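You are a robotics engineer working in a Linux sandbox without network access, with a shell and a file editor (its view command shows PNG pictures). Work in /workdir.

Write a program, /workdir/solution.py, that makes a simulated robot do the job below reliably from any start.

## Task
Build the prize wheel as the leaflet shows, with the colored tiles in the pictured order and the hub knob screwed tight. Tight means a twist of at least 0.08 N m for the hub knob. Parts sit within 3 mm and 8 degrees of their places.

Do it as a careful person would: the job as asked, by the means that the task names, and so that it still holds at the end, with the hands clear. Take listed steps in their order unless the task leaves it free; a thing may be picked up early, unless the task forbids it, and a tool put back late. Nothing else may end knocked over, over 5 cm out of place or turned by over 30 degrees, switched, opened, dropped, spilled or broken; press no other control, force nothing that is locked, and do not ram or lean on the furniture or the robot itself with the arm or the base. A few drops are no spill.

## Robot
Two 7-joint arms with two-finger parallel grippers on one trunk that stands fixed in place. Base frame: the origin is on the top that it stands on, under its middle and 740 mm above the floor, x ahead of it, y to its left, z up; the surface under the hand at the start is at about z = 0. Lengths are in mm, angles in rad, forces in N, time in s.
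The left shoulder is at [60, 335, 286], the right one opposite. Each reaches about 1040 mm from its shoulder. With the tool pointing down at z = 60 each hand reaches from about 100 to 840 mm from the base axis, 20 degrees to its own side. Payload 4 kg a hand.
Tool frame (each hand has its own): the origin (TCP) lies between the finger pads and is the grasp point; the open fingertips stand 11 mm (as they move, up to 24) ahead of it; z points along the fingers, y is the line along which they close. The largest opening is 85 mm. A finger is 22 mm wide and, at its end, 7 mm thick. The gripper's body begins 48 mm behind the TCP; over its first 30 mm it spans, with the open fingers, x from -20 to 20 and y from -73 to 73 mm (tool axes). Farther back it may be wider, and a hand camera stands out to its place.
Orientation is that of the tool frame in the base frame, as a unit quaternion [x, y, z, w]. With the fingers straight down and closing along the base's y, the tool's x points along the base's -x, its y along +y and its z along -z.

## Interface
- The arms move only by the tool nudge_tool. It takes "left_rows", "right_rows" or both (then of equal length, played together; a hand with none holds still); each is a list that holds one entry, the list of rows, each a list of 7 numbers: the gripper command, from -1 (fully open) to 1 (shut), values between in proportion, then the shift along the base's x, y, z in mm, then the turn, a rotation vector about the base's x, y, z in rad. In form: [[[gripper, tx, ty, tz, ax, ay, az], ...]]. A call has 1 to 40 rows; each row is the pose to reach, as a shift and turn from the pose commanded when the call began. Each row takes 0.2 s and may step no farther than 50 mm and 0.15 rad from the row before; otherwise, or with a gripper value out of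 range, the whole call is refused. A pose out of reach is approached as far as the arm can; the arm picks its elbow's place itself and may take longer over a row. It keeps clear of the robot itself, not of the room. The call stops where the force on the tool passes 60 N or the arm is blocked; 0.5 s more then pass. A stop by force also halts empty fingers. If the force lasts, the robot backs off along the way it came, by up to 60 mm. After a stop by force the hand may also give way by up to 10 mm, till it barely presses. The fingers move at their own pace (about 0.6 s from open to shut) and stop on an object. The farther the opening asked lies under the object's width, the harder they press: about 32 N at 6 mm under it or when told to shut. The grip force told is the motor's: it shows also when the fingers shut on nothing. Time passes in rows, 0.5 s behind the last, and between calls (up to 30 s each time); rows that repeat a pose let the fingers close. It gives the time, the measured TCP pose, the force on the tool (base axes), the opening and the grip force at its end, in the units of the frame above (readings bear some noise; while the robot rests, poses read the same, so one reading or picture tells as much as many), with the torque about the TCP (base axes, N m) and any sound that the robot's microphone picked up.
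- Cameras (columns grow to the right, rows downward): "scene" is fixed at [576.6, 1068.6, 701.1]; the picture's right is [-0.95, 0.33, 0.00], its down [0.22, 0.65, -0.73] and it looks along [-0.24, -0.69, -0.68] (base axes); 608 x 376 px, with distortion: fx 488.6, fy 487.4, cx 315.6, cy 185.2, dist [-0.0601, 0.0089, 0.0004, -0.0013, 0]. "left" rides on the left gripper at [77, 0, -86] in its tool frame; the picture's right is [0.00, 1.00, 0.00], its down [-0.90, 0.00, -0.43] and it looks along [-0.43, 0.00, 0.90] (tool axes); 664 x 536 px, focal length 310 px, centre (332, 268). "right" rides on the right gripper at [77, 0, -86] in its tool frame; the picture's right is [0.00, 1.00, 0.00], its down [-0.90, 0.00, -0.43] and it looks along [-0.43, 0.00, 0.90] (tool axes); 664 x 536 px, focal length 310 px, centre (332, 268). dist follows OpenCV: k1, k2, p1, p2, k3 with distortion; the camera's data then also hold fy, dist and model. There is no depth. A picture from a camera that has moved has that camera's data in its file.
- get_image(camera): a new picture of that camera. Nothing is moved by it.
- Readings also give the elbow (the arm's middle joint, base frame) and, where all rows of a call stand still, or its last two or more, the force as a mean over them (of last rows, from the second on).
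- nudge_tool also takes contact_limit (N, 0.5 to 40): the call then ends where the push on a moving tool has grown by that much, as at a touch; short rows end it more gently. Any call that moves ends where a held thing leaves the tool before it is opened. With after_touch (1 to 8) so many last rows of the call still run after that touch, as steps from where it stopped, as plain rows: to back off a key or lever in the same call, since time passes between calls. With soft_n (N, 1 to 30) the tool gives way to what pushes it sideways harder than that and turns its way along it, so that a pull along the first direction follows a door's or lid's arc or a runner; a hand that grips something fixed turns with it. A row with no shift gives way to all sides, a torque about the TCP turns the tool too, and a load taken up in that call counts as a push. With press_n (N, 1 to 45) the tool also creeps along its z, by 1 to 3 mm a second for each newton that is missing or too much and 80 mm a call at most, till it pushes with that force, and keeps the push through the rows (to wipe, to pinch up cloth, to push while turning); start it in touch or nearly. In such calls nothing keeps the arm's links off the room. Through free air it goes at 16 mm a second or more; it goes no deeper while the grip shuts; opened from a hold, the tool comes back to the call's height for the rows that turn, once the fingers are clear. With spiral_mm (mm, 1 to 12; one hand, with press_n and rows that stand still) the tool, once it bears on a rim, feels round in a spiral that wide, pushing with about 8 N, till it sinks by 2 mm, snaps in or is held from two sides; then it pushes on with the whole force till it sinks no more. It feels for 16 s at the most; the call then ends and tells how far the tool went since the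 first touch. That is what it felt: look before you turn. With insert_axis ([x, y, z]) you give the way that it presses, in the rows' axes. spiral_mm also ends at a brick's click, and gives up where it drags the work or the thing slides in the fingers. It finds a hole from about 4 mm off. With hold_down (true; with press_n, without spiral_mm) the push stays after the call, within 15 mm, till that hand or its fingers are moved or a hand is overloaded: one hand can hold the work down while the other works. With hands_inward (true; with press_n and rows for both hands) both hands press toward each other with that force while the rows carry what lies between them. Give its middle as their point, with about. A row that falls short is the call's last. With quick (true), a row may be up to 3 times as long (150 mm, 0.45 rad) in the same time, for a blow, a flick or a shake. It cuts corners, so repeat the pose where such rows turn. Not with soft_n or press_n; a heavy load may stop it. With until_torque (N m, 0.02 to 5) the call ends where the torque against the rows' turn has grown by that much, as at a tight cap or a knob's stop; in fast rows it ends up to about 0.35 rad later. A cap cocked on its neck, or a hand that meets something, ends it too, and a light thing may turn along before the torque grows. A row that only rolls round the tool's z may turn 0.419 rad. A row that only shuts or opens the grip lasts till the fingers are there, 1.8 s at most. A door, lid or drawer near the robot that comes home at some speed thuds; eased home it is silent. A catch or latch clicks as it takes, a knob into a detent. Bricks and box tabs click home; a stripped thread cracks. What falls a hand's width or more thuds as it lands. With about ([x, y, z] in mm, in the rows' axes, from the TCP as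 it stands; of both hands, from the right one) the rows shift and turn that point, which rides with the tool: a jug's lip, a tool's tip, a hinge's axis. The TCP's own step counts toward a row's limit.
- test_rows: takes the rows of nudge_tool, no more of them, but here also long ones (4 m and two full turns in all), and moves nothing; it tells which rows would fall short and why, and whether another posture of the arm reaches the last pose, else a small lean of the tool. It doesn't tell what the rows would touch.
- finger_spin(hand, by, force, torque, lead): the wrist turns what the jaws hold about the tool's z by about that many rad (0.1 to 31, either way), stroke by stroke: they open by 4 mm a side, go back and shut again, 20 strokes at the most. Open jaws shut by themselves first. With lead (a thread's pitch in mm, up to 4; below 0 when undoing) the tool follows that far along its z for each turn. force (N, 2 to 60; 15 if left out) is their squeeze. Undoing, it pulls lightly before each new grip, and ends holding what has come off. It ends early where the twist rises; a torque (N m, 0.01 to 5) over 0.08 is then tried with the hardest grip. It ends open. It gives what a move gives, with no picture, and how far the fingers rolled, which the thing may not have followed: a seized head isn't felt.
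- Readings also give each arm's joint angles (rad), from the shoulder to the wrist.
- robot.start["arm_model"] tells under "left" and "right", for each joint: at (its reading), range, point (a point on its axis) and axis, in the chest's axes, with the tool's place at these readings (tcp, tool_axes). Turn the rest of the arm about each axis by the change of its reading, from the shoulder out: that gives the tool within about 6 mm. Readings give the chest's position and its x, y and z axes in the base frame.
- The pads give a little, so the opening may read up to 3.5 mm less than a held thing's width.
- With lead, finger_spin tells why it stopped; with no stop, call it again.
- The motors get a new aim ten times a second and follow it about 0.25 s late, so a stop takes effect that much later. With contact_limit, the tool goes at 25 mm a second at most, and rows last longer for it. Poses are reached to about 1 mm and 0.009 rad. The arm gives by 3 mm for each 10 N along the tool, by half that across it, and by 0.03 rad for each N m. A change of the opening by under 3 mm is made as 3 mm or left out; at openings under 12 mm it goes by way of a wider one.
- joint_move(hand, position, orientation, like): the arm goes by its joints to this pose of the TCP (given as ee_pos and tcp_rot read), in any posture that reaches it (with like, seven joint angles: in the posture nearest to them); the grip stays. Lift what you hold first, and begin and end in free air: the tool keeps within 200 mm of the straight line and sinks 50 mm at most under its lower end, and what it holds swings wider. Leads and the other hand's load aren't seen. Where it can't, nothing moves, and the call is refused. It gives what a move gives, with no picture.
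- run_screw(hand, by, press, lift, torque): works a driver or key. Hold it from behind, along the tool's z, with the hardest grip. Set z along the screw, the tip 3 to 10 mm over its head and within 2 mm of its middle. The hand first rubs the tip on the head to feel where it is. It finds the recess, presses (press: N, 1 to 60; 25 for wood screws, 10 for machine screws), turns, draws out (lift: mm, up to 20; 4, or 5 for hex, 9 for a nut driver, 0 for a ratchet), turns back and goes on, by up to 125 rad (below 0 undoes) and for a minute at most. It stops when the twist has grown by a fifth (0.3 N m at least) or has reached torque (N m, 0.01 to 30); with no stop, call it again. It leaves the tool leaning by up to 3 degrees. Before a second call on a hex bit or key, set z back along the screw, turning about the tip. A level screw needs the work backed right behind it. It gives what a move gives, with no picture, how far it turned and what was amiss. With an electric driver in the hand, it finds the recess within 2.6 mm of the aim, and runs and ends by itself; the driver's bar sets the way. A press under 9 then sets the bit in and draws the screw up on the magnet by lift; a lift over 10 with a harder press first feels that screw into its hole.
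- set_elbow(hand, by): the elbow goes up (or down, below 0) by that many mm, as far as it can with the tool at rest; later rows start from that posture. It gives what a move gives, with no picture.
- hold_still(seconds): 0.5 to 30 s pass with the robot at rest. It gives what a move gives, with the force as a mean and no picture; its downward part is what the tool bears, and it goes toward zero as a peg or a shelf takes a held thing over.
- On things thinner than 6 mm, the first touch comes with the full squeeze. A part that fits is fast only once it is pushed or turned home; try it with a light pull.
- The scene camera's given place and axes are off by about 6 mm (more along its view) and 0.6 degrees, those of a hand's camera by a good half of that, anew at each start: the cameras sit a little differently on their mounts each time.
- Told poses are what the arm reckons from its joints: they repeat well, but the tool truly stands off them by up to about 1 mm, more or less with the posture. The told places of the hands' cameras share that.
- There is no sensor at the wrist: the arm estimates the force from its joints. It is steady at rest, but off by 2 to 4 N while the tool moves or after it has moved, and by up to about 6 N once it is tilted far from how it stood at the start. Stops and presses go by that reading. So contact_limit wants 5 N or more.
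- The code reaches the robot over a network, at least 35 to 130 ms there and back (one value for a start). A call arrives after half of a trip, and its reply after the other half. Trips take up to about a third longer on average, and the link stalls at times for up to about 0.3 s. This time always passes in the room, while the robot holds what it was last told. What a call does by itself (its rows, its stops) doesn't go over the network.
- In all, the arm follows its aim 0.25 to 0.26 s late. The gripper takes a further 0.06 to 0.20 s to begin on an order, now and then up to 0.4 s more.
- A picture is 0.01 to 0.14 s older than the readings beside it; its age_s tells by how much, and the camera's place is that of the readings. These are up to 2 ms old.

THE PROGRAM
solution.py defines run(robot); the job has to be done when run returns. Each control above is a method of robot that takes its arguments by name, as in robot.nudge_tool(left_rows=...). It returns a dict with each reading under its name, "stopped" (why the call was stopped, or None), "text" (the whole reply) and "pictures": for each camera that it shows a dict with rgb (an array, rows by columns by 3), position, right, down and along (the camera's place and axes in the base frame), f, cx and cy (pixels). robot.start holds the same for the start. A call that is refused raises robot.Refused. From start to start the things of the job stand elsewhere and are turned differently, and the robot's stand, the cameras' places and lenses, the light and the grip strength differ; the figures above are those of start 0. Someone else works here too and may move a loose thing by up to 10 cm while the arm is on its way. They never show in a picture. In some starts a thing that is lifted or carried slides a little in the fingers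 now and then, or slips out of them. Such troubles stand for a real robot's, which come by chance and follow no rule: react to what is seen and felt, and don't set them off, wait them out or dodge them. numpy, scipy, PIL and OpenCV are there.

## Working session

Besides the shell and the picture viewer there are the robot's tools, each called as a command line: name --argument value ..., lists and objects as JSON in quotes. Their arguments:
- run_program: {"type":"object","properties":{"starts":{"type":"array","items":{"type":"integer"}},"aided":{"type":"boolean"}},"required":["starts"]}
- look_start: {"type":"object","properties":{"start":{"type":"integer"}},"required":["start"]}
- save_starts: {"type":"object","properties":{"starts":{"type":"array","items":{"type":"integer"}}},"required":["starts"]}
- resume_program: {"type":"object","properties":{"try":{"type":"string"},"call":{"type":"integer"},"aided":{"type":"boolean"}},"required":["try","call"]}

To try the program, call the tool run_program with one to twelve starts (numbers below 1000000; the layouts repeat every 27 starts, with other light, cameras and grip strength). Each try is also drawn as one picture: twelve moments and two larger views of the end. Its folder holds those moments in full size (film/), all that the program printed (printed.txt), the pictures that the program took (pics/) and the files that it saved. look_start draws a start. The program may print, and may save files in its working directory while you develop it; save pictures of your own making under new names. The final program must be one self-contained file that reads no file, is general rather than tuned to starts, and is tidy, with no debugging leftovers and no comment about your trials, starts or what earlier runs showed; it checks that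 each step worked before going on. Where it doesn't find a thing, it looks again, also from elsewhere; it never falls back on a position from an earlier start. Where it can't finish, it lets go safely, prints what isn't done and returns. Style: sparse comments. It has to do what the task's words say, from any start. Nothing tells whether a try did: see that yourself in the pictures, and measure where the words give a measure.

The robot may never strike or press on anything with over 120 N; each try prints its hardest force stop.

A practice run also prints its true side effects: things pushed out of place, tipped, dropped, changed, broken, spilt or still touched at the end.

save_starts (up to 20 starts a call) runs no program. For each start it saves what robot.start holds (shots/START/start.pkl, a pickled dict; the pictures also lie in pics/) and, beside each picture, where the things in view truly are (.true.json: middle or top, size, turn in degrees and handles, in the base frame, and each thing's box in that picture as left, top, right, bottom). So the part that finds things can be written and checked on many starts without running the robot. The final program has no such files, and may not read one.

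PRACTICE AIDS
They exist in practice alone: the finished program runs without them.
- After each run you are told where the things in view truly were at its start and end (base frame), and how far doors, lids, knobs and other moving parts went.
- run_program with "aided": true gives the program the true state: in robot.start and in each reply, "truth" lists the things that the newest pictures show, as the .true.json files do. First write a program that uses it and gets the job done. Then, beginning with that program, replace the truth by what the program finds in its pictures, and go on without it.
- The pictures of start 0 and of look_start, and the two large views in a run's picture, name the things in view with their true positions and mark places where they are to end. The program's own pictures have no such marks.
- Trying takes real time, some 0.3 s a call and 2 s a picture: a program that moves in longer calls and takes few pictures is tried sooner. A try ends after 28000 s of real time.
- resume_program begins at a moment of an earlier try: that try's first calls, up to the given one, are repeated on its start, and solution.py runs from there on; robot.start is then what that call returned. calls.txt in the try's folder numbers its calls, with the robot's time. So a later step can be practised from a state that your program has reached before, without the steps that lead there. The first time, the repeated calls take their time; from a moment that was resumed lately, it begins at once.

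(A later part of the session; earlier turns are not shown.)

```bash
cd /workdir && sed -n 700,1250p final_solution.py
```

```text
        return view

    def call(self, control, **arguments):
        try:
            self.reading = getattr(self.robot, control)(**arguments)
        except self.robot.Refused as refusal:
            raise Trouble(f"the robot refused a move ({refusal})") from refusal
        self.aim, self.doubt = self.pose, 0.6
        return self.reading["text"]

    def rows(self, poses):
        grip, rows, last = np.clip(1 - self.opening / 42.5, -1, 1), [], np.zeros(3)
        for pose in poses:
            turn = rotv(pose.R @ self.aim.R.T)
            last = turn - 2 * PI * unit(turn) if norm(turn - last) > PI else turn
            rows.append(np.r_[grip, pose.p - self.aim.p, last].tolist())
        return {f"{self.name}_rows": [rows]}

    def play(self, poses, **options):
        """One call through the poses; tells whether it was stopped."""
        doubt = self.doubt
        self.call("nudge_tool", **self.rows(poses), **options)
        if not self.reading["stopped"] and "press_n" not in options:
            self.aim, self.doubt = poses[-1], doubt
            self.observe(self.pose, 2.0)
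        if self.load and not self.holds():
            raise Trouble(f"the {self.load.name} slipped out")
        return bool(self.reading["stopped"])

    def follow(self, path, stride=40.0, **options):
        """Goes along a list of poses at an even pace, easing in and out; tells whether it was stopped."""
        path = [self.aim, *path]
        cost = [max(norm(b.p - a.p) / stride, angle(a, b) / 0.125, 1e-6) for a, b in zip(path, path[1:])]
        total = np.r_[0, np.cumsum(cost)]
        pace = np.ones(int(np.ceil(total[-1] + 1)))
        pace[[0, -1]] = 0.5
        poses = []
        for s in np.cumsum(pace) / pace.sum() * total[-1]:
            i = min(np.searchsorted(total, s) - 1, len(path) - 2)
            poses.append(between(path[i], path[i + 1], (s - total[i]) / (total[i + 1] - total[i])))
        while poses:
            if norm(poses[0].p - self.aim.p) > 49 or angle(poses[0], self.aim) > 0.148:
                return True
            count = next((i for i, p in enumerate(poses[:40]) if angle(p, self.aim) > 2.9), 40)
            if self.play(poses[:count], **options):
                return True
            poses = poses[count:]
        return False

    def move(self, pose, stride=40.0, **options):
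        return self.follow([pose], stride, **options)

    def press(self, force, rows=5, **options):
        self.play([self.aim] * rows, press_n=force, insert_axis=[0, 0, -1], **options)

    def relax(self, beyond=0.0):
        """Rises by as much as the arm gave under a press."""
        self.move(self.aim.raised(0.3 * max(self.read("ft_force")[2] - 1, 0) + beyond), 6)

    def grip(self, opening):
        self.opening = opening
        self.play([self.aim] * 2)

    def holds(self):
        return self.width - 4.5 < self.gap < self.width + 3

    def above(self, pose, height=CRUISE):
        """The pose, raised until the hand and its load are clear of that height."""
        lowest = pose(hand_shape(30).cloud)[:, 2].min()
        if self.load:
            lowest = min(lowest, (pose * self.held)(self.load.shape.cloud)[:, 2].min())
        return pose.raised(max(height - lowest, 0))

    def route(self, goal, height):
        """Up to the height, across without passing the wrist's stop, and down to the goal."""
        start, end = self.above(self.aim, height), self.above(goal, height)
        q0, q1 = self.joints, self.kin.solve(goal, 0)
        if q1 is None:
            raise Trouble("a pose is out of reach")
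        steps = np.linspace(0, 1, 21)
        chain = [self.kin.forward(q0 + s * (q1 - q0))[0] for s in steps]
        turns = [rotv(p.R @ c.R.T) for p, c in ((start, chain[0]), (end, chain[-1]))]
        path = []
        for s, c in zip(steps, chain):
            R = rotm((1 - s) * turns[0] + s * turns[1]) @ c.R
            pose = Pose(c.p + (1 - s) * (start.p - chain[0].p) + s * (end.p - chain[-1].p),
                        swing(R[:, 2], unit((1 - s) * start.axis + s * end.axis)) @ R)
            pose.p[2] = (1 - s) * start.p[2] + s * end.p[2]
            path.append(self.above(pose, height))
        return [*path, goal]

    def reaches(self, goal, height=CRUISE):
        """Asks the robot, which knows its own body."""
        try:
            return "every row is in reach" in self.robot.test_rows(**self.rows(self.route(goal, height)))["text"]
        except (Trouble, self.robot.Refused):
            return False

    def unwind(self):
        """Turns the shoulder and wrist back over, high above the table, where a leaning pose has inverted them."""
        away = heading(self.aim.p - self.kin.shoulder)
        station = hand_down(self.kin.shoulder * [1, 1, 0] + polar(400, away, OVERHEAD + 75), away + PI)
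        self.move(self.above(self.aim, OVERHEAD + 50))
        self.call("joint_move", hand=self.name, position=station.p.tolist(),
                  orientation=Rot.from_matrix(station.R).as_quat().tolist(), like=self.kin.solve(station).tolist())

    def travel(self, goal, height=CRUISE):
        stopped = self.follow(self.route(goal, height), 26 if self.load else 40)
        if goal.tilt > 2.7 and self.joints[5] > 0 and abs(self.joints[2]) > 1.1:
            self.call("set_elbow", hand=self.name, by=300)
        if goal.tilt > 2.7 and (self.joints[5] < 0 or abs(self.joints[2]) > 1.4):
            self.unwind()
            stopped = self.follow(self.route(goal, height), 26)
        if stopped or norm(self.pose.p - goal.p) > 6 or angle(self.pose, goal) > 0.06:
            raise Trouble("the arm did not get there")

# ---------------------------------------------------------------- finding things

class Blob:
    """A patch of a part's colours in a view, on a coarse grid."""
    SIZE = np.array([96, 96])

    def __init__(self, view, outline):
        (u, v), radius = cv2.minEnclosingCircle(outline)
        self.view, self.uv, self.radius = view, np.array([u, v]), radius
        self.scale = 48 / (2 * radius + 6)
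        self.corner = self.uv - 48 / self.scale
        mask = cv2.drawContours(np.zeros_like(view.unhidden), [outline], 0, 1, -1)
        warp = np.c_[np.eye(2), -self.corner] * self.scale
        self.mask, self.unhidden, table = (cv2.warpAffine(m, warp, (96, 96))
                                           for m in (mask, view.unhidden, view.coloured(["table"])))
        around = cv2.dilate(self.mask, np.ones((13, 13))) & self.unhidden & (1 - self.mask)
        self.on_table = (around & table).sum() > 0.4 * around.sum()

    def sized_like(self, shape, point):
        cam = self.view.cam
        return 0.4 * shape.girth < self.radius * ((point - cam.p) @ cam.axis) / self.view.f < 1.7 * shape.extent

    def compare(self, shape, pose):
        """How well the shape's silhouette covers the patch, and the ray on which its origin would do so best."""
        whole = self.view.silhouette(shape, pose, self.corner, self.scale, self.SIZE)
        seen = whole & self.unhidden
        a, b = cv2.moments(self.mask, True), cv2.moments(seen, True)
        uv = self.view.project(pose.p)
        if not a["m00"] or not b["m00"]:
            return 0.0, self.view.rays(uv)
        shift = np.array([a[m] / a["m00"] - b[m] / b["m00"] for m in ("m10", "m01")]) / self.scale
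        overlap = np.count_nonzero(seen & self.mask) / np.count_nonzero(seen | self.mask)
        return overlap * min(1, 1.6 * b["m00"] / whole.sum()), self.view.rays(uv + shift)


def blobs(view, colours):
    mask = cv2.morphologyEx(view.coloured(colours), cv2.MORPH_CLOSE, np.ones((3, 3)))
    outlines, links = cv2.findContours(cv2.morphologyEx(mask, cv2.MORPH_OPEN, np.ones((3, 3))),
                                       cv2.RETR_CCOMP, cv2.CHAIN_APPROX_SIMPLE)
    return [o for i, o in enumerate(outlines) if links[0, i, 3] < 0 and cv2.contourArea(o) > 14]


def meet(views, rays, z):
    """The point nearest to the rays; a single ray is cut at the height z."""
    across = [np.eye(3) - np.outer(d, d) for d in rays]
    level = 1e-4 * np.outer(EZ, EZ)
    return np.linalg.solve(sum(across) + level, sum(m @ v.cam.p for m, v in zip(across, views)) + level @ EZ * z)


def cover(group, shape, pose, rounds):
    for _ in range(rounds):
        rays = [blob.compare(shape, pose)[1] for blob in group]
        pose = Pose(meet([blob.view for blob in group], rays, pose.p[2]), pose.R)
    pose.overlap = float(np.mean([blob.compare(shape, pose)[0] for blob in group]))
    return pose


def blob_groups(views, part):
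    """Patches of a fitting size, one from each view, with the point at which their rays meet."""
    for colours in part.colours:
        found = [[(v, o, v.rays(cv2.minEnclosingCircle(o)[0])) for o in blobs(v, colours)] for v in views]
        for group in product(*found):
            _, outlines, rays = zip(*group)
            point = meet(views, rays, part.level + part.shape.middle[2])
            miss = max(norm(np.cross(point - v.cam.p, d)) for v, d in zip(views, rays))
            ahead = all((point - v.cam.p) @ d > 40 for v, d in zip(views, rays))
            if ahead and miss < 2 + 0.25 * part.shape.extent and -12 < point[2] < 115 and norm(point) < 1150:
                group = [Blob(v, o) for v, o in zip(views, outlines)]
                if all(blob.sized_like(part.shape, point) for blob in group):
                    yield group, point


def settled(views, part, pose, others):
    """Fits the nearest pose in which the part would rest on a level surface."""
    tilt = min(part.tilts, key=lambda t: abs(t - pose.tilt))
    pose = pose.turned(swing(pose.axis, polar(np.sin(tilt), heading(pose.axis), np.cos(tilt))))
    pose = fit(views, part.shape, pose, [4, 4, 4 * (len(views) > 1), 0, 0, 0.2], COARSE[2:], others)
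    if pose(part.shape.cloud)[:, 2].min() < 3:
        pose = fit(views, part.shape, part.shape.grounded(pose), [4, 4, 0.2, 0, 0, 0.2], COARSE[2:], others)
    return pose


def sightings(views, part, others=()):
    """Poses at which the part may be, the likeliest first. One view alone takes it to lie at its usual height."""
    shape, found = part.shape, []
    sigma = [5, 5, 0.5, 0, 0, 0.2] if len(views) == 1 else [4, 4, 4, 0.2, 0.2, 0.2]
    for group, point in blob_groups(views, part):
        rests = part.rests[:-1] + list(part.stands) * (len(views) > 1) + part.rests[-1:]
        tried = [cover(group, shape, Pose(point - R @ shape.middle, R), 2) for R in rests]
        fits = []
        for pose in tried[:1] + tried[-1:] + sorted(tried[1:-1], key=lambda p: -p.overlap)[:6]:
            pose = cover(group, shape, pose, 2)
            if pose.overlap > 0.35:
                fits.append(cover(group, shape, fit(views, shape, pose, sigma, COARSE[1:], others), 0))
        if fits:
            pose = max(fits, key=merit)
            for ray in (blob.view.rays(blob.uv) for blob in group * (len(group) > 1)):
                moved = (fit(views, shape, pose.shifted(ray * d), sigma, COARSE[2:], others) for d in (-5, 5))
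                pose = max([pose, *(cover(group, shape, p, 0) for p in moved)], key=merit)
            rivals = [pose, *sorted(fits, key=merit)[-3:-1]]
            calm = max((cover(group, shape, settled(views, part, p, others), 0) for p in rivals), key=merit)
            pose = calm if merit(calm) > merit(pose) - 0.16 else pose
            pose.on_table = group[0].on_table
            found.append(pose)
    return sorted((pose for pose in found if pose.overlap > 0.4), key=merit, reverse=True)


def tipped_wheel(views, level, others):
    """Fits a wheel that lies partly on something else."""
    measure = partial(fit, views, WHEEL, sigma=[9, 9, 9, 0.2, 0.2, 0.2], others=others)
    starts = [WHEEL.grounded(level.turned(rotm(polar(tilt, a)))) for tilt in (0.12, 0.3, 0.5) for a in TURNS]
    pose = best(measure(start, spans=WIDE) for start in [level.raised(15), *starts])
    return best(measure(pose * flat(0, 0, 0, a), spans=COARSE) for a in SIXTH[::2])


def lettering(view, pose):
    """The contrast of the print on a tile's top."""
    X = pose(np.mgrid[-8:19, -16:17, 6.5:7].reshape(3, -1).T)
    shades = sample(view.lab[..., 0], view.project(X).reshape(27, 33, 2))
    return float(np.percentile(np.abs(shades - cv2.blur(shades, (7, 7))), 90)) * bool(view.sees(X).all())


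def lettered_side(views, pose):
    """Of the two poses that fit a tile's outline, the one that fits its print."""
    if sum((view.cam.p - pose.p) @ pose.axis for view in views) < 0:
        pose = pose * OVER
    if 0 < max(lettering(view, pose) for view in views) < 1.5:
        return (TILE.grounded(pose.levelled()) if pose.tilt < 0.1 and pose.p[2] < 8 else pose) * OVER
    return pose


def specks(view, colour):
    """Where a colour shows, apart from its broad patches."""
    mask = view.coloured([colour])
    closed = cv2.morphologyEx(view.coloured([colour, f"pale {colour}"]), cv2.MORPH_CLOSE, np.ones((7, 7)))
    return mask > cv2.dilate(cv2.erode(closed, np.ones((19, 19))), np.ones((35, 35)))


def streaks(views, part, others=()):
    """Poses at which a thin part may lie: its colour shows along a short line, and not beside that."""
    masks = [cv2.blur(np.float32(sum(specks(view, colour) for colour in part.colours[0])), (3, 3)) for view in views]
    seeds = 2 * np.argwhere(masks[0][::2, ::2] > 0.3)[:6000, ::-1]
    probe = np.array([(x, y, 0) for y in (0, -8, 8) for x in range(-16, 17, 4)])
    lines, found = [], []
    for level, R in product((4, 12, 40, 47) if len(seeds) else (), spun(16, PI)):
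        middles = views[0].on_level(seeds, level)
        shares = [sample(mask, view.project(middles[:, None] + probe @ R.T)).reshape(-1, 3, 9).mean(2)
                  for view, mask in zip(views, masks)]
        scores = np.min([share[:, 0] - share[:, 1:].mean(1) for share in shares], 0)
        lines += [(score, Pose(p, R)) for score, p in zip(scores[scores > 0.2], middles[scores > 0.2])]
    lines.sort(key=lambda line: -line[0])
    sigma = [4, 4, 3, 0.1, 0.1, 0.1] if len(views) > 1 else [4, 4, 0.1, 0, 0, 0.1]
    for line in distinct([line for _, line in lines[:3000]], 14)[:8]:
        tilts = [part.tilts[-1]] if len(views) == 1 or line.p[2] < 6 else [PI / 2, 1.2, 1.9]
        starts = [line * Pose((x, 0, 0), R) for x in (-6, 0, 6) for tilt in tilts for R in spun(2, tip=EY * tilt)]
        fits = [fit(views, part.shape, start, sigma, COARSE[2:], others) for start in starts]
        fits = [p for p in fits if p.count > 75 * len(views) and clearance(part.shape, p.raised(2.5), others) > -1]
        if fits:
            pose = best(fits)
            found.append(settled(views, part, pose, others) if pose.p[2] < 6 else pose)
            found[-1].on_table = False
    return sorted((pose for pose in found if pose.support > 0.5), key=lambda pose: -pose.support)


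def distinct(poses, apart):
    """The poses, less those that lie near an earlier one."""
    kept = []
    for pose in poses:
        if all(norm(pose.p - other.p) > apart for other in kept):
            kept.append(pose)
    return kept


def merit(pose):
    return pose.overlap + pose.support

# ---------------------------------------------------------------- the parts

@dataclass(eq=False)
class Part:
    name: str
    shape: Shape
    colours: list  # sets of colours to look for
    rests: list  # orientations in which it may lie
    level: float = 0.0  # height of its origin when it stands on the table
    turns: int = 1  # how many turns about its axis look alike; 0 for a round part
    flips: bool = False  # whether it is the same either way up
    grips: list = ()
    base: "Part" = None
    seat: Pose = None  # in the frame of the base
    entry: float = 0.0  # how far above the seat it may first meet the base
    drop: float = 0.0  # how far above the seat the fingers may let go
    pushes: tuple = (7,)  # with which it is pressed into the seat
    slender: bool = False  # too much so to stand on the table
    tilts: tuple = (0, PI)  # of its axis, when it is at rest
    stands: list = ()  # rare orientations, tried only at close range
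    pose: Pose = None
    sure: bool = False  # measured from nearby, and not missed since
    tamped: bool = False
    done: bool = False

    def alike(self, pose):
        return [pose * flat(0, 0, 0, a) for a in np.arange(self.turns or 12) * 2 * PI / (self.turns or 12)]


@dataclass(eq=False)
class Grip:
    cost: float
    tool: Pose  # in the frame of the part
    width: float
    pinch: tuple
    slack: float = 11.0

    @property
    def opening(self):
        return min(self.width + self.slack, 85)


def spun(count, period=2 * PI, tip=np.zeros(3)):
    return [rotm(EZ * period * k / count) @ rotm(tip) for k in range(count)]


def tumbled(most):
    """Orientations of a round part, its axis up to that many degrees off the vertical."""
    return [R for tilt in np.radians(np.arange(0, most + 1, 22.5))
            for R in spun(max(1, round(16 * np.sin(tilt))), tip=EY * tilt)]


def on_edge(*sides):
    """Orientations of a flat part that stands on one of the sides that face these ways."""
    return [R @ swing(polar(1, a), -EZ) for a in sides for R in spun(24)]


def grips(width, pinch, depths, spins, most_lean, cost=0.0):
    """The pinch point lies at a depth behind the fingertips; a leaning pad may also take it near its corner."""
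    found = []
    for spin, lean, depth in product(spins, range(-most_lean, most_lean + 1, 5), depths):
        tool = hand_down(pinch, np.radians(spin), np.radians(lean))
        for aside in (0, -5, 5, -8, 8) if abs(lean) >= 10 else (0,):
            found.append(Grip(cost + max(lean, -1.5 * lean) / 6 + (depths[0] - depth) / 2 + abs(aside) / 3,
                              tool * Pose((aside, 0, depth - tip_reach(width))), width, pinch))
    return found


KNOB_TORQUE, KNOB_PITCH = 0.12, 1.0
DROOP = Pose((0, 0, 0.4), rotm(EY * -0.07))  # of the pointer, in the play on its post
WOOD, TEAL = ("wood", "brown", "orange", "pale orange", "yellow"), ("teal", "dark teal")


def kit():
    around = range(0, 360, 30)
    foot = Part("foot", FOOT, [("black",)], spun(24), done=True)
    bearing = Part("bearing", BEARING, [("white", "black")], tumbled(90), 3.5, 0, True,
                   grips(22, (0, 0, 0), [2.6, 1.4], around, 90), foot, flat(0, 0, FOOT_TOP + 3.5),
                   entry=AXLE_TOP - FOOT_TOP, drop=SHOULDER - FOOT_TOP + 3)
    wheel = Part("wheel", WHEEL, [WOOD + TILE_ORDER + TEAL + ("white",)], spun(6, PI / 3), 0, 6, False,
                 grips(34, (0, 0, 22), [9], around, 0) + grips(34, (0, 0, 28), [5], around, 0, 3),
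                 foot, flat(0, 0, FOOT_TOP + 7), entry=AXLE_TOP - FOOT_TOP - 7)
    tile_grips = grips(49, (0, 0, 3), [3.3, 1.5], [90, 270], 45)
    tile_grips += [replace(grip, cost=grip.cost + 8, slack=4.5) for grip in tile_grips]
    tile_grips += grips(80.4, (14, 0, 2), [4, 2], [0, 180], 50, 4) + grips(49, (0, 0, 0), [4], [90, 270], 180, 12)
    tiles = [Part(f"{colour} tile", TILE, [(colour, f"pale {colour}")], spun(24), 6.5, 1, False, tile_grips, wheel,
                  flat(*polar(TILE_CIRCLE, a, POCKET_FLOOR + 6.5), a), entry=5.5,
                  tilts=(0, PI / 2, PI), stands=on_edge(0, 2.1, PI))
             for colour, a in zip(TILE_ORDER, np.radians(range(30, 360, 60)))]
    peg_grips = grips(9.6, (0, 0, 14), [7, 3], around, 90) + grips(5.8, (0, 0, -6), [2.3], around, 180, 6)
    peg_grips += [Grip(12, Pose(R=R @ rotm(EX * PI / 2)) * grip.tool.shifted(EX * aside), 36.7, grip.pinch)
                  for grip in grips(36.7, (0, 0, 0), [1.8], [0, 180], 0) for R in spun(12) for aside in (0, -8, 8)]
    pegs = [Part("peg", PEG, [("yellow", "orange"), WOOD], tumbled(180), 19, 0, False, peg_grips, wheel,
                 flat(*at, POCKET_FLOOR + 19), entry=12, drop=4, pushes=(10, 18), slender=True, tilts=(0, 1.51))
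            for at in polygon(SOCKET_CIRCLE, 6)]
    washer = Part("washer", WASHER, [("white",)], tumbled(90), 2, 0, True, grips(26, (0, 0, 0), [3.5, 1.2], around, 90),
                  wheel, flat(0, 0, HUB_TOP + 2), entry=16, drop=8)
    knob_grips = grips(29.6, (0, 0, 4), [5, 2.5], around, 180) + grips(17.8, (0, 0, -9.5), [6, 3], around, 180)
    knob = Part("knob", KNOB, [TEAL], tumbled(180), 13, 0, False, knob_grips, wheel,
                flat(0, 0, HUB_TOP + 17), entry=12, drop=7.5)
    post = Part("post", POST, [("brown",), WOOD], spun(6, PI / 2) + spun(12, PI, EY * PI / 2), 40, 4, True,
                grips(14, (0, 0, 17), [9, 4], range(0, 360, 90), 90), foot, flat(POST_HOLE, 0, FOOT_TOP + 28),
                entry=12, drop=6, pushes=(10, 18), slender=True)
    pointer_grips = grips(24, (0, 0, 2), [6, 4, 2.5], [0, 180], 90)
    pointer_grips += [replace(grip, tool=side * grip.tool, pinch=side(grip.pinch))
                      for side in (Pose(R=rotm(EX * a)) for a in (-PI / 2, PI / 2))
                      for grip in grips(11.8, (-5, 0, 9), [6, 3], [0, 180], 90, 6)]
    pointer = Part("pointer", POINTER, [("red",), ("red", "pink")], spun(24), 6, 1, True, pointer_grips, post, flat(0, 0, 34),
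                   entry=12, drop=6, pushes=(10, 18), tilts=(0, PI / 2, PI), stands=on_edge(0, PI / 2, 1.89))
    return foot, bearing, wheel, tiles, pegs, washer, knob, post, pointer


# ---------------------------------------------------------------- the bench

class Bench:
    """Keeps track of where the things are."""

    def __init__(self, robot):
        self.robot = robot
        self.arm, self.idle = Arm(robot, "left"), Arm(robot, "right")
        (self.foot, self.bearing, self.wheel, self.tiles, self.pegs,
         self.washer, self.knob, self.post, self.pointer) = kit()
        self.rack = Part("rack", LONG_RACK, [WOOD + TEAL + ("white", "black")], spun(24))
        self.stand = Part("stand", SHORT_RACK, [WOOD + ("red",)], spun(12, PI), turns=2)
        self.steps = [self.bearing, self.wheel, *self.tiles, *self.pegs, self.washer, self.knob, self.post, self.pointer]
        self.things = [self.foot, self.rack, self.stand, *self.steps]
        self.scene_camera = Camera(Pose())
        self.overviews, self.ground = [], []
        self.tight = False
        self.home = None  # where the wheel belongs while it is drawn aside

    @property
    def arms(self):
        return self.arm, self.idle

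    def scene(self, reply=None):
        picture = (reply or self.robot.get_image(camera="scene"))["pictures"]["scene"]
        return View(picture, self.scene_camera, told_camera(picture))

    def others(self, part, near, reach=150):
        return [(t.shape, t.pose) for t in self.things if t is not part and t is not self.arm.load
                and t.pose and norm(t.pose.p - near) < reach + t.shape.radius]

    def occluders(self, part, views):
        found = self.others(part, part.pose.p)
        return found + [(self.arm.load.shape, v.tool * self.arm.held) for v in views[-1:] if self.arm.load]

    def put(self, part, pose):
        """Notes a new pose, for the part and for what sits on it."""
        for t in self.steps:
            if t.done and t.base is part:
                self.put(t, t.pose.shifted(pose.p - part.pose.p) if t is self.wheel else pose * part.pose.inv() * t.pose)
        part.pose = pose

    def accept(self, part, pose, views):
        """Notes a measured pose: of those that look alike, the one that fits what was known."""
        if part.flips and pose.axis[2] < -0.1:
            pose = pose * OVER
        if pose.tilt < 0.035 and not (part is self.wheel and part.done):
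            pose = pose.levelled()
        known = part.pose or pose
        if not part.turns:
            level_y = rotm(EZ * heading(pose.axis)) @ rotm(EY * pose.tilt)
            pose = Pose(pose.p, level_y if np.sin(pose.tilt) > 0.15 else swing(known.axis, pose.axis) @ known.R)
        pose = min(part.alike(pose), key=lambda p: angle(p, known) - 4 * self.tiles_seen(part, p, views))
        if part is self.wheel and part.done and norm(pose.p - known.p) > 4:
            self.put(self.foot, self.foot.pose.shifted((pose.p - known.p) * [1, 1, 0]))
            self.foot.sure = False
        self.put(part, pose)
        part.sure = True

    def tiles_seen(self, part, pose, views):
        """How many of the part's tiles show their colour where they would be."""
        return sum(colour_share(views, TILE, pose * tile.seat, tile.colours[0]) > 0.4
                   for tile in self.tiles if tile.done and tile.base is part)

    def inside(self, point):
        """How far a point lies within the area over which the kit was laid out."""
        if len(self.ground) < 3:
            return -1000.0
        return cv2.pointPolygonTest(cv2.convexHull(np.float32(self.ground)), tuple(map(float, point[:2])), True)

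    def plausible(self, pose):
        """Tells a thing from its drawing on the leaflet."""
        return pose.on_table or self.inside(pose.p) > -60

    def spotted(self, views, part):
        found = [pose for view in views for pose in sightings([view], part)
                 if self.plausible(pose) and view.sees(pose(part.shape.cloud)).mean() > 0.55]
        return sorted(found, key=merit, reverse=True)

    def twins(self, part):
        return [(t.shape, t.pose) for t in self.steps if t is not part and t.shape is part.shape and (t.sure or t.done)]

    def stray_pegs(self, views, part):
        """Where a peg may lie; the other pegs are blotted out of the views."""
        if part not in self.pegs:
            return []
        for view, twin in product(views, self.twins(part)):
            view.ignore(*twin)
        return [pose for pose in streaks(views, part, self.others(part, self.wheel.pose.p, 300)) if self.plausible(pose)]

    def scan(self, near):
        """Wide views from above the places known to be free, the nearest first."""
        yield self.scene()
        spots = self.ground or [arm.aim.p[:2] for arm in self.arms]
        for turn in (0, 2.2, -2.2):
            visited = []
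            for spot in sorted(spots, key=lambda s: norm(s - near[:2])):
                arm = self.arm if self.ground else min(self.arms, key=lambda a: norm(a.aim.p[:2] - spot))
                away = spot - arm.kin.shoulder[:2]
                tool = hand_down([*(spot + unit(away) * max(280 - norm(away), 0)), OVERHEAD + 25], heading(away) + PI + turn)
                if all(norm(spot - other) > 170 for other in visited) and arm.reaches(tool, OVERHEAD):
                    visited.append(spot)
                    arm.travel(tool, OVERHEAD)
                    yield arm.look()

    def sight(self, part):
        """Finds roughly where a thing stands."""
        views, scan = self.overviews, self.scan(self.foot.pose.p if self.foot.pose else np.zeros(3))
        while True:
            for pose in self.spotted(views, part):
                free = all(shape.distance(at.inv()([pose.p])) > 5 for shape, at in self.others(part, pose.p))
                if free and pose.overlap > 0.7 and pose.support > 0.33:
                    part.pose = pose
                    self.ground.append(pose.p[:2])
                    return
            views = [next(scan, None)]
            if not views[0]:
                raise Trouble(f"the {part.name} is not to be seen")
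            self.overviews += views

    def stereo(self, point, turn=0.0, height=135):
        """Two views of the point from side by side."""
        arm = self.arm
        facing = heading(-arm.aim.R[:, 0]) + turn
        for lean, off_axis, turn in product((0, -0.35, -0.6), (0.4, 0.22, 0.03), TURNS):
            tool = hand_down((0, 0, height), facing + turn, lean)
            eye, ray = tool(TOLD_MOUNT.p), tool.R @ (-np.sin(off_axis), 0, np.cos(off_axis))
            tool = arm.above(tool.shifted((point - eye - ray * (point[2] - eye[2]) / ray[2]) * [1, 1, 0]))
            pair = sorted((tool.shifted(side * 65 * tool.R[:, 1]) for side in (-1, 1)), key=lambda p: norm(p.p - arm.aim.p))
            if all(arm.kin.solve(p) is not None and self.inside(p.p) > -130 for p in pair) and all(map(arm.reaches, pair)):
                arm.opening = arm.opening if arm.load else 85
                with suppress(Trouble):
                    return [arm.travel(p) or arm.look() for p in pair]
                break
        return []

    def recognise(self, part, views):
        """Looks for a part in a pair of close views and notes its pose."""
        if not views:
            return False
        if part.shape.extent > 60:
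            others = self.others(part, views[0].tool.p, 300)
            rough = [pose for pose in self.spotted(views, part)[:3] if pose.overlap > 0.55]
            rough += [pose.turned(rotm(EZ * PI), pose(part.shape.middle)) for pose in rough if part is self.rack]
            rough += [pose * flat(0, 0, 0, a) for pose in rough for a in (-0.1, 0.1) if part is self.foot]
            sigma = [5, 5, 2, 0.05, 0.05, 0.2] if part is self.wheel else [5, 5, 0.5, 0, 0, 0.2]
            found = [fit(views, part.shape, pose, sigma, COARSE, others) for pose in rough]
```

```bash
cd /workdir && sed -n 1250,1832p final_solution.py | head -c 29500
```

```text
            found = [fit(views, part.shape, pose, sigma, COARSE, others) for pose in rough]
            if part is self.wheel and found and best(found).support < 0.6:
                found.append(tipped_wheel(views, rough[0], others))
            found.sort(key=lambda p: -p.support * p.count)
        else:
            found = [pose for pose in self.stray_pegs(views, part) if pose.support > 0.58]
            fixed = [(t.shape, t.pose) for t in (self.rack, self.stand) if t.sure]
            found += [pose for pose in sightings(views, part, fixed) if merit(pose) > 1.15 and self.plausible(pose)
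                      and (part not in self.pegs or clearance(PEG, pose.raised(4), self.others(part, pose.p)) > -3.5)]
        for pose in found:
            apart = all(norm(pose.p - twin.p) > 15 for _, twin in self.twins(part))
            if apart and pose.support > 0.4 and pose(part.shape.cloud)[:, 2].min() > -4 - part.shape.extent / 10:
                self.accept(part, lettered_side(views, pose) if part in self.tiles else pose, views)
                return True
        return False

    def confirm(self, part, views):
        """Measures a part that should be about where it was; tells whether it is."""
        others, last = self.occluders(part, views), part.pose
        tilted = np.sin(last.tilt) > 0.05
        sigma = [5, 5, 0.1, 0.01, 0.01, 0.15] if tilted else [5, 5, 0.8, 0.005, 0.005, 0.15 * bool(part.turns)]
        pose = best(fit(views, part.shape, last, sigma, spans, others) for spans in (FINE, COARSE))
        if pose.count < 25:  # too little of it shows to tell
            return part.sure
        if part in (self.wheel, self.foot) and pose.support < 0.78:
            start = pose if part is self.wheel else last
            turned = (fit(views, part.shape, start * flat(0, 0, 0, a), sigma, COARSE[2:], others) for a in SIXTH)
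            pose = best([pose, *(p for p in turned if p.count > pose.count / 2)])
        newest = fit(views[-1:], part.shape, pose, [0.3] * 3 + [0] * 3, (1.5,), others)
        part.sure = pose.support > 0.4 and (newest.support > 0.4 or newest.count < 25)
        if part.sure:
            self.accept(part, pose, views)
        return part.sure

    def locate(self, part):
        """Makes sure of a part: first where it was, then further afield."""
        guide = self.wheel if part is self.foot else part.base
        if part.done and not part.sure and guide.done and part is not self.wheel:
            guide.sure = False
            self.locate(guide)
        near = part.pose.p
        for turn in (0, PI / 2):
            views = [] if part.sure else self.stereo(part.pose(part.shape.middle), turn)
            if part.sure or part.done and views and self.confirm(part, views) or self.recognise(part, views):
                return
        tried = []
        for view in self.scan(near):
            leads = distinct(tried + self.stray_pegs([view], part)[:2] + self.spotted([view], part)[:3], 50)
            for pose in leads[len(tried):]:
                if self.recognise(part, self.stereo(pose.p)):
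                    return
            tried = leads
        raise Buried(f"the {part.name} is not to be seen")

    def park(self, arm):
        side = np.sign(arm.kin.shoulder[1])
        spot = np.array([*self.ground[1], 220]) if arm is self.arm else np.array([260, 250 * side, OVERHEAD + 30])
        arm.travel(hand_down(spot, heading(spot - arm.kin.shoulder) + PI), CRUISE if arm is self.arm else OVERHEAD)

    def calibrate(self):
        """Fits the hand camera's mount on the wheel, seen from three sides."""
        arm, wheel, height = self.arm, self.wheel, OVERHEAD
        for _ in range(4):
            views = []
            inward = heading(arm.kin.shoulder - wheel.pose.p)
            for turn in sorted((-2, 0, 2), key=lambda t: t * np.sign(arm.joints[6])):
                arm.travel(hand_down([*wheel.pose.p[:2], 135], inward + turn), height)
                views.append(arm.look())
                height = CRUISE
            if self.recognise(wheel, views[-1:]):
                wheel.pose, mount = WHEEL.grounded(wheel.pose.levelled()), TOLD_MOUNT
                for _ in range(2):
                    shifts = [(0, 0, 0), *product((-3, 3), (-3, 3), (-6, 0, 6))]
                    mount = best(fit_mount(views, mount * Pose(shift), wheel.pose) for shift in shifts)
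                if mount.support > 0.72:
                    arm.camera.mount = mount
                    self.confirm(wheel, views)
                    return
            else:
                wheel.sure = False
                self.locate(wheel)
        raise Trouble("the hand's camera can't be measured")

    def survey(self):
        start = self.robot.start
        self.overviews = [self.scene(start), *(arm.view(start["pictures"][arm.name]) for arm in self.arms)]
        self.sight(self.foot)
        self.arm, self.idle = sorted(self.arms, key=lambda a: norm(a.kin.shoulder - self.foot.pose.p))
        self.park(self.idle)
        self.sight(self.wheel)
        self.calibrate()
        self.overviews.append(self.scene())
        for tile in self.tiles:
            self.sight(tile)
        for part in (self.rack, self.stand):
            self.sight(part)
            self.locate(part)
            self.ground[-1] = part.pose.p[:2]
        self.ground += [p[:2] for p in self.rack.pose([(x, 20, 0) for x in (-120, 120)])]
        for peg, slot in zip(self.pegs, PEG_SLOTS):
            peg.pose, peg.sure = self.rack.pose * flat(*slot, 8 + peg.level), True
        for part, stud in zip((self.bearing, self.washer, self.knob), STUDS):
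            part.pose = self.rack.pose * flat(*stud, 15 + part.level)
        for part in (self.post, self.pointer):
            part.pose = self.stand.pose.raised(16)
        for group in ((self.washer, self.bearing, self.knob), (self.post, self.pointer), self.tiles):
            for part in group:
                if not part.sure:
                    views = self.stereo(part.pose.p)
                    for other in group:
                        if not other.sure and norm(other.pose.p - part.pose.p) < 120:
                            self.recognise(other, views)
        self.foot.done = False
        self.locate(self.foot)
        self.foot.done = True


# ---------------------------------------------------------------- the job

class Job(Bench):
    def awkwardness(self, part, tool, width, opening):
        """What it costs to have the hand there, and the angle of its last joint; None where it can't be."""
        arm, lean = self.arm, PI - tool.tilt
        if lean > 1.15 or lean > 0.55 and self.inside(tool.p - 300 * tool.axis) < -60:
            return None
        others = self.others(part, tool.p, 150 + 200 * lean) + [(ARM_BASE, Pose(a.kin.shoulder)) for a in self.arms]
        room = 2 + clearance(hand_shape(round(width)), tool, others, 2)
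        room = room > 2.15 and min(room, clearance(hand_shape(round(opening)), tool.raised(2), others, 4))
        q = arm.kin.solve(tool) if room > 0.3 else None
        if q is None or arm.kin.solve(arm.above(tool)) is None:
            return None
        strain = 5 * max(abs(q[6]) - 2.6, 0) + 6 * max(abs(q[4]) - 1.3, 0) + 15 * max(0.45 - q[5], 0)
        return 1.5 * (4 - room) + 3 * lean ** 2 + strain, q[6]

    def plan(self, part, goals, most_lean=PI):
        """The best grip that can both take the part and bring it to one of the goals."""
        queue = [(grip.cost, i, "own", 0) for i, grip in enumerate(part.grips) if PI - grip.tool.tilt < most_lean + 0.01]
        heapify(queue)
        known, asked = {}, 0
        while queue and asked < 12:
            cost, i, stage, wrist = heappop(queue)
            grip = part.grips[i]
            if stage == "own":
                here = self.awkwardness(part, part.pose * grip.tool, grip.width, grip.opening)
                if here and hand_shape(round(grip.width) + 2, 0.8).distance(grip.tool.inv()(part.shape.cloud)) > -0.3:
                    heappush(queue, (cost + here[0] + 0.2 * abs(here[1] - self.arm.joints[6]), i, "taken", here[1]))
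            elif stage == "taken":
                costs = []
                for tool in (goal * grip.tool for goal in goals):
                    key = tuple(np.round(np.r_[tool.p, 50 * tool.R.ravel()] + 0.137))
                    if key not in known:
                        known[key] = self.awkwardness(part, tool, grip.width, min(grip.width + 5, 85))
                    costs += [known[key][0] + 0.2 * abs(known[key][1] - wrist)] if known[key] else []
                if costs:
                    heappush(queue, (cost + min(costs), i, "brought", 0))
            elif self.arm.reaches(part.pose * grip.tool):
                return grip
            else:
                asked += 1
        return None

    def best_goal(self, goals, drop):
        arm, ranked = self.arm, []
        for goal in goals:
            there = self.awkwardness(arm.load, (goal * arm.held.inv()).raised(drop + 1.5), arm.width, min(arm.width + 5, 85))
            if there:
                ranked.append((there[0] + 0.4 * abs(there[1] - arm.joints[6]), goal))
        for _, goal in sorted(ranked, key=lambda r: r[0])[:6]:
            if arm.reaches(goal * arm.held.inv()):
                return goal
        return None

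    def seats(self, part):
        if part in (self.wheel, self.pointer):
            return [Pose((part.base.pose * part.seat).p, rotm(EZ * self.heading_of(part)))]
        return part.alike(part.base.pose * part.seat)

    def heading_of(self, part):
        base = part.base
        return min((p.yaw for p in base.alike(base.pose)), key=lambda yaw: abs(wrap(yaw - self.foot.pose.yaw)))

    def seat(self, part):
        return min(self.seats(part), key=lambda s: angle(s, part.pose))

    def handy(self, point):
        return self.inside(point) > -1 and 280 < norm((point - self.arm.kin.shoulder)[:2]) < 640

    def free_spots(self, part):
        """Bare places on the table that the arm reaches with ease, the best first."""
        grid = product(*(np.arange(min(values), max(values) + 1, 20) for values in zip(*self.ground)))
        ranked = []
        for p in (np.r_[spot, 0.0] for spot in (self.ground[1], *grid)):
            if self.handy(p):
                room = min([s.distance(at.inv()([p + EZ * (at.p[2] + 3)])) for s, at in self.others(part, p)] + [150])
                if room > part.shape.extent + 8:
                    ranked.append((norm(p - part.pose.p) - 8 * min(room, part.shape.extent + 70), p))
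        return [p for _, p in sorted(ranked, key=lambda r: r[0])]

    def resting(self, part, spot, tilt):
        """The poses in which a part lies at a spot with its axis tilted that much."""
        rolls = spun(4 if part.turns else 12) if tilt else [np.eye(3)]
        return [part.shape.grounded(Pose(spot, R @ roll)) for R in spun(12, tip=EY * tilt) for roll in rolls]

    # ------------------------------------------------------------ handling

    def reach_for(self, part, grip):
        """Closes the fingers on a part, looking twice on the way."""
        arm, views = self.arm, []
        arm.opening = grip.opening
        for approach in (arm.above, lambda tool: tool.raised(32)):
            (arm.move if views else arm.travel)(approach(part.pose * grip.tool))
            views.append(arm.look())
            was = part.pose
            if not self.confirm(part, views) or angle(was, part.pose) > 0.3:
                raise Trouble(f"the {part.name} is not where it was")
        tool = part.pose * grip.tool
        arm.follow([tool.raised(22), tool], 5, contact_limit=7)
        if arm.pose.p[2] > tool.p[2] + 2.5:
            part.sure = False
            raise Trouble(f"something is in the way of the {part.name}")
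        arm.width = grip.width
        arm.grip(0)
        if not arm.holds():
            part.sure = False
            arm.grip(grip.opening)
            raise Trouble(f"the fingers missed the {part.name}")
        view = arm.look()
        axes = frame(view.tool.R[:, 1])
        pose = view.tool * grip.tool.inv()
        pose = pose.shifted(axes @ ((part.pose.p - pose.p) @ axes * [1, 0, 1]))
        pose = fit([view], part.shape, pose, [0.15, 0.2, 0.1, 0.003, 0.003, 0.003], FINE, self.others(part, pose.p), axes)
        arm.load, arm.hold = part, grip
        arm.held = view.tool.inv() * pose

    def pick(self, part, grip):
        """Lifts a part; one that lies partly under the wheel is first drawn out."""
        arm = self.arm
        self.reach_for(part, grip)
        points = part.pose(part.shape.cloud) - self.wheel.pose.p
        inmost = min(points * [1, 1, 0], key=norm)
        if self.wheel.done and points[:, 2].min() < -3 and norm(inmost) < RIM + 4:
            arm.move(arm.aim.shifted(unit(inmost) * (RIM + 6) - inmost + 1.5 * EZ), 5, contact_limit=12)
        arm.move(arm.aim.raised(30), 10)

    def feel_hold(self, view):
        """Measures whether the load has slid or turned between the pads; tells whether it could be seen."""
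        arm, part = self.arm, self.arm.load
        axes, last, large = frame(view.tool.R[:, 1]), view.tool * arm.held, part.shape.girth > 35
        measure = partial(fit, [view], part.shape, others=self.others(part, last.p), axes=axes, pivot=arm.hold.pinch)
        swivel = 0 if part in self.pegs else 0.1  # a peg's tip shows too faintly to tell
        roll = 0.05 if part is self.knob else 0.004  # its tapered head tips sideways
        sigma = [0.2, 0.2, 2, roll, swivel, 0.03 * bool(part.turns)]
        same = measure(last, [0.2, 0.2, 0.4, roll, 0.003, 0.003], FINE if part is self.knob else FINE[2:])
        fits = [measure(last, sigma, spans) for spans in (FINE, COARSE, WIDE)]
        if swivel and best(fits).support < 0.75:
            turns = np.outer(SIXTH[::2], EZ) if part is self.wheel else np.outer(SIXTH[1::2] * 1.5, axes[:, 1])
            fits += [measure(same.turned(rotm(turn), same(arm.hold.pinch)), sigma, COARSE[1:]) for turn in turns]
        for start, aside in product([same, best(fits)] if part is self.wheel else [same], (-5, -2.5, 0, 2.5, 5)):
            pose = measure(start.shifted(aside * axes[:, 0]), [1.5, 0.2, 0.3, roll, swivel / 3, sigma[5]], COARSE[2:])
            fits += [pose] if large or norm(pose.p - last.p) > 2.2 else []
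        pose = best(fits)
        held = view.tool.inv() * pose
        if pose.support > max(same.support + 0.15 * (not large), 0.62 if angle(held, arm.held) > 0.15 else 0.45):
            arm.held = held
        elif part is self.knob and same.support > 0.62:
            arm.held = view.tool.inv() * same
        return max(same.support, pose.support) > (0.45 if swivel else 0.25)

    def release(self):
        arm, part = self.arm, self.arm.load
        if part:
            part.pose, part.sure, arm.load = arm.pose * arm.held, False, None
            arm.grip(min(arm.width + 5, 85))
        arm.move(arm.above(arm.aim.raised(10), CRUISE + 5), 12)

    def set_down(self, choices):
        """Lays the load in the first of the choices of poses that the arm can reach."""
        arm = self.arm
        goal = next(filter(None, (self.best_goal(goals, 6) for goals in choices)), None)
        if not goal:
            raise Trouble(f"there is no way to set the {arm.load.name} down")
        arm.travel((goal * arm.held.inv()).raised(20))
        self.feel_hold(arm.look())
        tool = goal * arm.held.inv()
        arm.move(tool.raised(12), 10)
        arm.move(tool.raised(-1), 2, contact_limit=5)
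        self.release()

    def put_aside(self):
        """Frees the hand: the load goes on the table, if need be just as it is held."""
        arm, part = self.arm, self.arm.load
        spots = self.free_spots(part)[:30:10]
        as_held = [[part.shape.grounded(Pose(spot, R @ arm.aim.R @ arm.held.R)) for R in spun(12)] for spot in spots]
        self.set_down([self.resting(part, spot, PI / 2 * part.slender) for spot in spots] + as_held)

    def lying_on(self, part):
        """The loose parts that would be thrown off if this one were lifted."""
        return [other for other in self.steps if other is not part and not other.done and norm(other.pose.p - part.pose.p) < 150
                and other.pose(other.shape.middle)[2] > part.pose(part.shape.middle)[2]
                and min(clearance(part.shape, part.pose.raised(h), [(other.shape, other.pose)]) for h in (4, 8, 14, 20)) < -1.5]

    def shift(self, part, make_room=True):
        """Sets a part down at a free spot, nearer to upright or within easier reach; else one that is in its way."""
        now, spots = part.pose.tilt, self.free_spots(part)[:30:10]
        if now > 1.9:  # let go past the upright, it topples onto its other side
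            tilts = [1.2] * (part in self.tiles) + [1.4, PI / 2, now]
        else:
            tilts = [0, min(now, 0.7 if part.flips else 1.2)]
        for tilt in [PI / 2, now] if part.slender else tilts:
            choices = [[goal for goal in self.resting(part, spot, tilt)
                        if norm(goal.p - part.pose.p) > 30 or angle(goal, part.pose) > 1] for spot in spots]
            grip = self.plan(part, [goal.raised(min(part.drop, 6)) for goals in choices for goal in goals])
            if grip:
                self.pick(part, grip)
                return self.set_down(choices)
        part.sure = False
        for other in self.steps if make_room else ():
            if other is not part and not other.done and other.shape.distance(other.pose.inv()(part.pose(part.shape.cloud))) < 10:
                self.locate(other)
                return self.shift(other, False)
        raise (Buried if part.pose.p[2] < FOOT_TOP else Trouble)(f"the {part.name} can't be taken up")

    def slide(self, part):
        """Draws the foot and wheel aside by the hub, or back again, to uncover what has rolled under the rim."""
        arm, wheel, foot = self.arm, self.wheel, self.foot
        wheel.sure = False
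        self.locate(wheel)
        around = [(t.shape, t.pose) for t in self.things if t.sure and not t.done and t is not part]

        def clear(way):
            swept = [(t.shape, t.pose.shifted(s * way + EZ * 3)) for t in (foot, wheel) for s in (0.5, 1)]
            return self.handy(wheel.pose.p + way) and all(clearance(*body, around) > 1 for body in swept)

        ways = sorted((polar(far, a) for far in (90, 60) for a in TURNS), key=lambda w: -norm(wheel.pose.p + w - part.pose.p))
        ways = [(self.home.p - wheel.pose.p) * [1, 1, 0]] if self.home else list(filter(clear, ways))
        grip = ways and self.plan(wheel, [wheel.pose], 0)
        if grip:
            self.reach_for(wheel, grip)
            arm.load, start = None, arm.pose.p
            arm.move(arm.aim.shifted(ways[0]), 5, contact_limit=25)
            self.home = None if self.home else wheel.pose
            self.put(foot, foot.pose.shifted((arm.pose.p - start) * [1, 1, 0]))
            foot.sure = wheel.sure = False
            arm.grip(grip.opening)
            self.release()

    def insert(self, part):
        """Brings the load over its seat and down, as far as it goes with ease."""
        arm = self.arm
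        seat = self.best_goal(self.seats(part), part.drop)
        if not seat:
            raise Trouble(f"there is no way to bring the {part.name} to its place")
        sidestep = Pose((0, 22 * (part is self.pointer), 0))  # it would hide the post
        arm.travel((seat * arm.held.inv()).raised(part.entry + 16) * sidestep)
        base_shows = part is not self.wheel
        for aside in (0, 0, 1.3, -1.3, 2.6, -2.6):
            for height in (7, 3):
                view = arm.look()
                self.feel_hold(view)
                if base_shows and not self.confirm(part.base, [view]):
                    raise Trouble(f"the {part.base.name} is not where it was")
                base_shows = base_shows and part is not self.pointer
                seat = min(self.seats(part), key=lambda s: angle(s, seat))
                tool = (seat * arm.held.inv()).shifted(aside * frame(view.tool.R[:, 1])[:, 0])
                arm.move(tool.raised(part.entry + height), 12)
            arm.move(tool.raised(-1.5), 1.6, contact_limit=5)
            if part.slender and tool.tilt > 2.8 or arm.pose.p[2] < tool.p[2] + max(part.entry - 5, part.drop):
                for force in part.pushes:
                    arm.press(force, 5)
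                    if arm.pose.p[2] < tool.p[2] + 1:
                        break
            view = arm.look()
            seen, off = self.feel_hold(view), seat.inv() * view.tool * arm.held
            if seen and -8 < off.p[2] < part.drop + 2 and off.tilt < 0.12:
                if part is self.pointer:
                    self.ease(seat)
                return
            arm.move(arm.aim.raised(tool.p[2] + part.entry + 16 - arm.aim.p[2]), 8)
        part.base.sure = False
        raise Trouble(f"the {part.name} does not go in")

    def ease(self, seat):
        """Draws the post to the outer side of its hole and lowers the pointer's nose, whose fall would tip the post."""
        arm = self.arm
        arm.relax()
        seat = seat.raised((arm.look().tool * arm.held).p[2] - seat.p[2])
        for step in (Pose((3.5, 0, 0.5)), DROOP):
            arm.move(seat * step * arm.held.inv(), 0.7)
            arm.look()

    def from_above(self, point, gap):
        """The upright hand with its fingertips at a point, turned as little as may be."""
        arm = self.arm
        for lean, turn in product(np.radians(range(0, -40, -5)), TURNS):
            tool = hand_down(point, heading(-arm.aim.R[:, 0]) + turn, lean) * Pose((0, 0, -tip_reach(gap)))
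            if arm.kin.solve(tool) is not None and arm.kin.solve(arm.above(tool)) is not None and arm.reaches(tool):
                return tool
        raise Trouble("a place is out of reach")

    def tamp(self, part):
        """Presses a part home with the fingertips, astride the axle where it is on that."""
        arm, seat = self.arm, self.seat(part)
        arm.opening = 14.5 if part in (self.bearing, self.washer) else 0
        tool = self.from_above([*seat.p[:2], seat(part.shape.cloud)[:, 2].max()], arm.opening)
        arm.travel(arm.above(tool))
        arm.move(tool.raised(part.pose.p[2] - seat.p[2] + 5), 12)
        arm.move(tool.raised(-2), 2, contact_limit=5)
        force, most = 12, 20 if part in self.tiles else 45
        for _ in range(14):
            before = arm.pose.p[2]
            arm.press(force, 8)
            sunk = before - arm.pose.p[2]
            if sunk < 5:
                if arm.pose.p[2] < tool.p[2] + 1.5 or force == most and sunk < 0.5:
                    break
                force = min(force + 6, most)
        part.tamped = True
        arm.relax(3)
        arm.grip(30)
        self.release()

    def screw(self):
        """Turns the knob between the fingers until the twist rises."""
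        arm, knob = self.arm, self.knob
        seat = self.seat(knob)
        knob.pose = seat.raised(knob.pose.p[2] - seat.p[2])
        grip = self.plan(knob, [seat], 0)
        if not grip:
            raise Trouble("the knob is out of reach")
        self.reach_for(knob, grip)
        arm.load, knob.sure = None, False
        for _ in range(4):
            text = arm.call("finger_spin", hand=arm.name, by=20.0, force=15, torque=KNOB_TORQUE, lead=KNOB_PITCH)
            self.tight = "rose to the torque" in text
            if self.tight or arm.gap < 20:
                break
        arm.opening = 50
        self.release()

    def inspect(self, part, views):
        """Looks for a part in or above its seat, and notes whether it is home."""
        seat = self.seat(part)
        aside, droop = (1.2, 0.06) if part in (*self.tiles, self.pointer) else (0.7, 0.01)
        sigma = [aside, aside, 2, droop, droop, 0.03 * bool(part.turns)]
        shape = WASHER_FACE if part is self.washer else part.shape
        starts = [seat.raised(height) for height in np.arange(0, part.entry + 1, 4)]
        starts += [seat * DROOP, seat * DROOP * DROOP * Pose((-4.5, 0, 0))] * (part is self.pointer)
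        pose = best(fit(views, shape, start, sigma, COARSE[2:], self.others(part, seat.p)) for start in starts)
        part.pose, part.sure = pose, pose.support > 0.45 and colour_share(views, part.shape, pose, part.colours[0]) > 0.35
        part.done = part.sure and self.started(part) and pose.p[2] < seat.p[2] + (2.6 if part.tamped else 1.8)
        part.done = part.done and (part is not self.knob or self.tight)

    def started(self, part):
        """Whether a part is in its seat or on the way into it."""
        seat = self.seat(part)
        off = seat.inv()(part.pose.p)
        aside, askew = {self.knob: (3.5, 0.25), self.pointer: (2.0, 0.125)}.get(part, (2.3, 0.1))
        return norm(off[:2]) < aside and -3 < off[2] < part.drop + 3.5 and angle(part.pose, seat) < askew

    def check(self, part):
        arm = self.arm
        arm.grip(70)
        views = [arm.look()]
        aside = max((arm.aim.shifted(side * 50 * arm.aim.R[:, 1]) for side in (-1, 1)),
                    key=lambda tool: -abs(norm((tool.p - arm.kin.shoulder)[:2]) - 450))
        arm.move(arm.above(aside, CRUISE + 5))
        views.append(arm.look())
        if part is self.wheel:
            part.pose = self.seat(part)
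            self.confirm(part, views)
        elif part is not self.pointer:
            self.confirm(part.base, views)
        self.inspect(part, views)

    # ------------------------------------------------------------ the steps

    def advance(self, part, attempt):
        """Takes a part one stage nearer to its place."""
        arm = self.arm
        self.locate(part.base)
        if part is self.pointer and norm(self.post.pose.p - self.seat(self.post).p) > 6:
            self.post.done = False
            return self.put_aside() if arm.load else None
        if not arm.load:
            self.locate(part)
            if self.started(part) and part is not self.wheel and (part in (self.bearing, self.knob) or attempt % 3):
                self.screw() if part is self.knob else self.tamp(part)
                return self.check(part)
            for other in self.lying_on(part):
                self.locate(other)
                return self.shift(other)
            if part in (self.wheel, self.post):
                part.pose = min(part.alike(part.pose), key=lambda p: angle(p, self.foot.pose))
            goals = [seat.raised(part.drop) for seat in self.seats(part)]
            grip = self.plan(part, goals, 0 if part is self.knob else 0.45 if part in self.tiles else PI)
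            if not grip:
                return self.shift(part)
            self.pick(part, grip)
        self.insert(part)
        self.release()
        self.check(part)

    def recover(self, attempt):
        arm = self.arm
        if arm.load and not arm.holds():
            part, arm.load = arm.load, None
            part.pose, part.sure = Pose([*arm.pose.p[:2], part.level]), False
            self.wheel.sure = self.wheel.sure and not self.wheel.done
        arm.move(arm.above(arm.aim), 15)
        if arm.load and attempt % 2:
            self.put_aside()

    def fit_in(self, part):
        why, searches = f"the {part.name} is not in its place", 0
        for attempt in range(14):
            if part.done or not part.base.done or searches > 3:
                break
            try:
                self.advance(part, attempt)
            except Trouble as trouble:
                why, buried = str(trouble), isinstance(trouble, Buried)
                searches += buried
                with suppress(Trouble):
                    self.recover(attempt)
                    if buried and self.wheel.done and not self.arm.load:
                        self.slide(part)
        for _ in range(3):
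            if self.home and not self.arm.load:
                with suppress(Trouble):
                    self.slide(part)
        if part.base.done and not part.done:
            raise Trouble(why)

    def turn_wheel(self):
        """Leads the wheel by a peg until the tiles stand to the foot's arm as pictured."""
        arm, wheel = self.arm, self.wheel
        by = wrap(self.foot.pose.yaw - wheel.pose.yaw)
        peg = self.pegs[3]
        grip = self.plan(peg, [peg.pose.turned(rotm(EZ * by), wheel.pose.p)], 0)
        if grip:
            self.reach_for(peg, grip)
            arm.follow([arm.aim.turned(rotm(EZ * by * s), wheel.pose.p) for s in np.linspace(0.1, 1, 10)], 3, contact_limit=10)
            self.release()
            self.put(wheel, wheel.pose.turned(rotm(EZ * by)))
        wheel.sure = False
        self.locate(wheel)

    def review(self):
        """A last look at all that shows; tells whether it is as it should be."""
        self.wheel.sure = False
        self.locate(self.wheel)
        for _ in range(3):
            if abs(wrap(self.foot.pose.yaw - self.wheel.pose.yaw)) > 0.05:
                self.turn_wheel()
        doubtful = [part for part in (*self.tiles, *self.pegs, self.knob, self.pointer) if part.done]
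        for turn in (0, PI / 2, PI / 2):
            views = self.stereo(self.wheel.pose.p, turn) if doubtful else []
            if views and self.confirm(self.wheel, views):
                for part in doubtful:
                    self.inspect(part, views)
                doubtful = [part for part in doubtful if not part.done]
        return all(part.done for part in self.steps)

    def run(self
```

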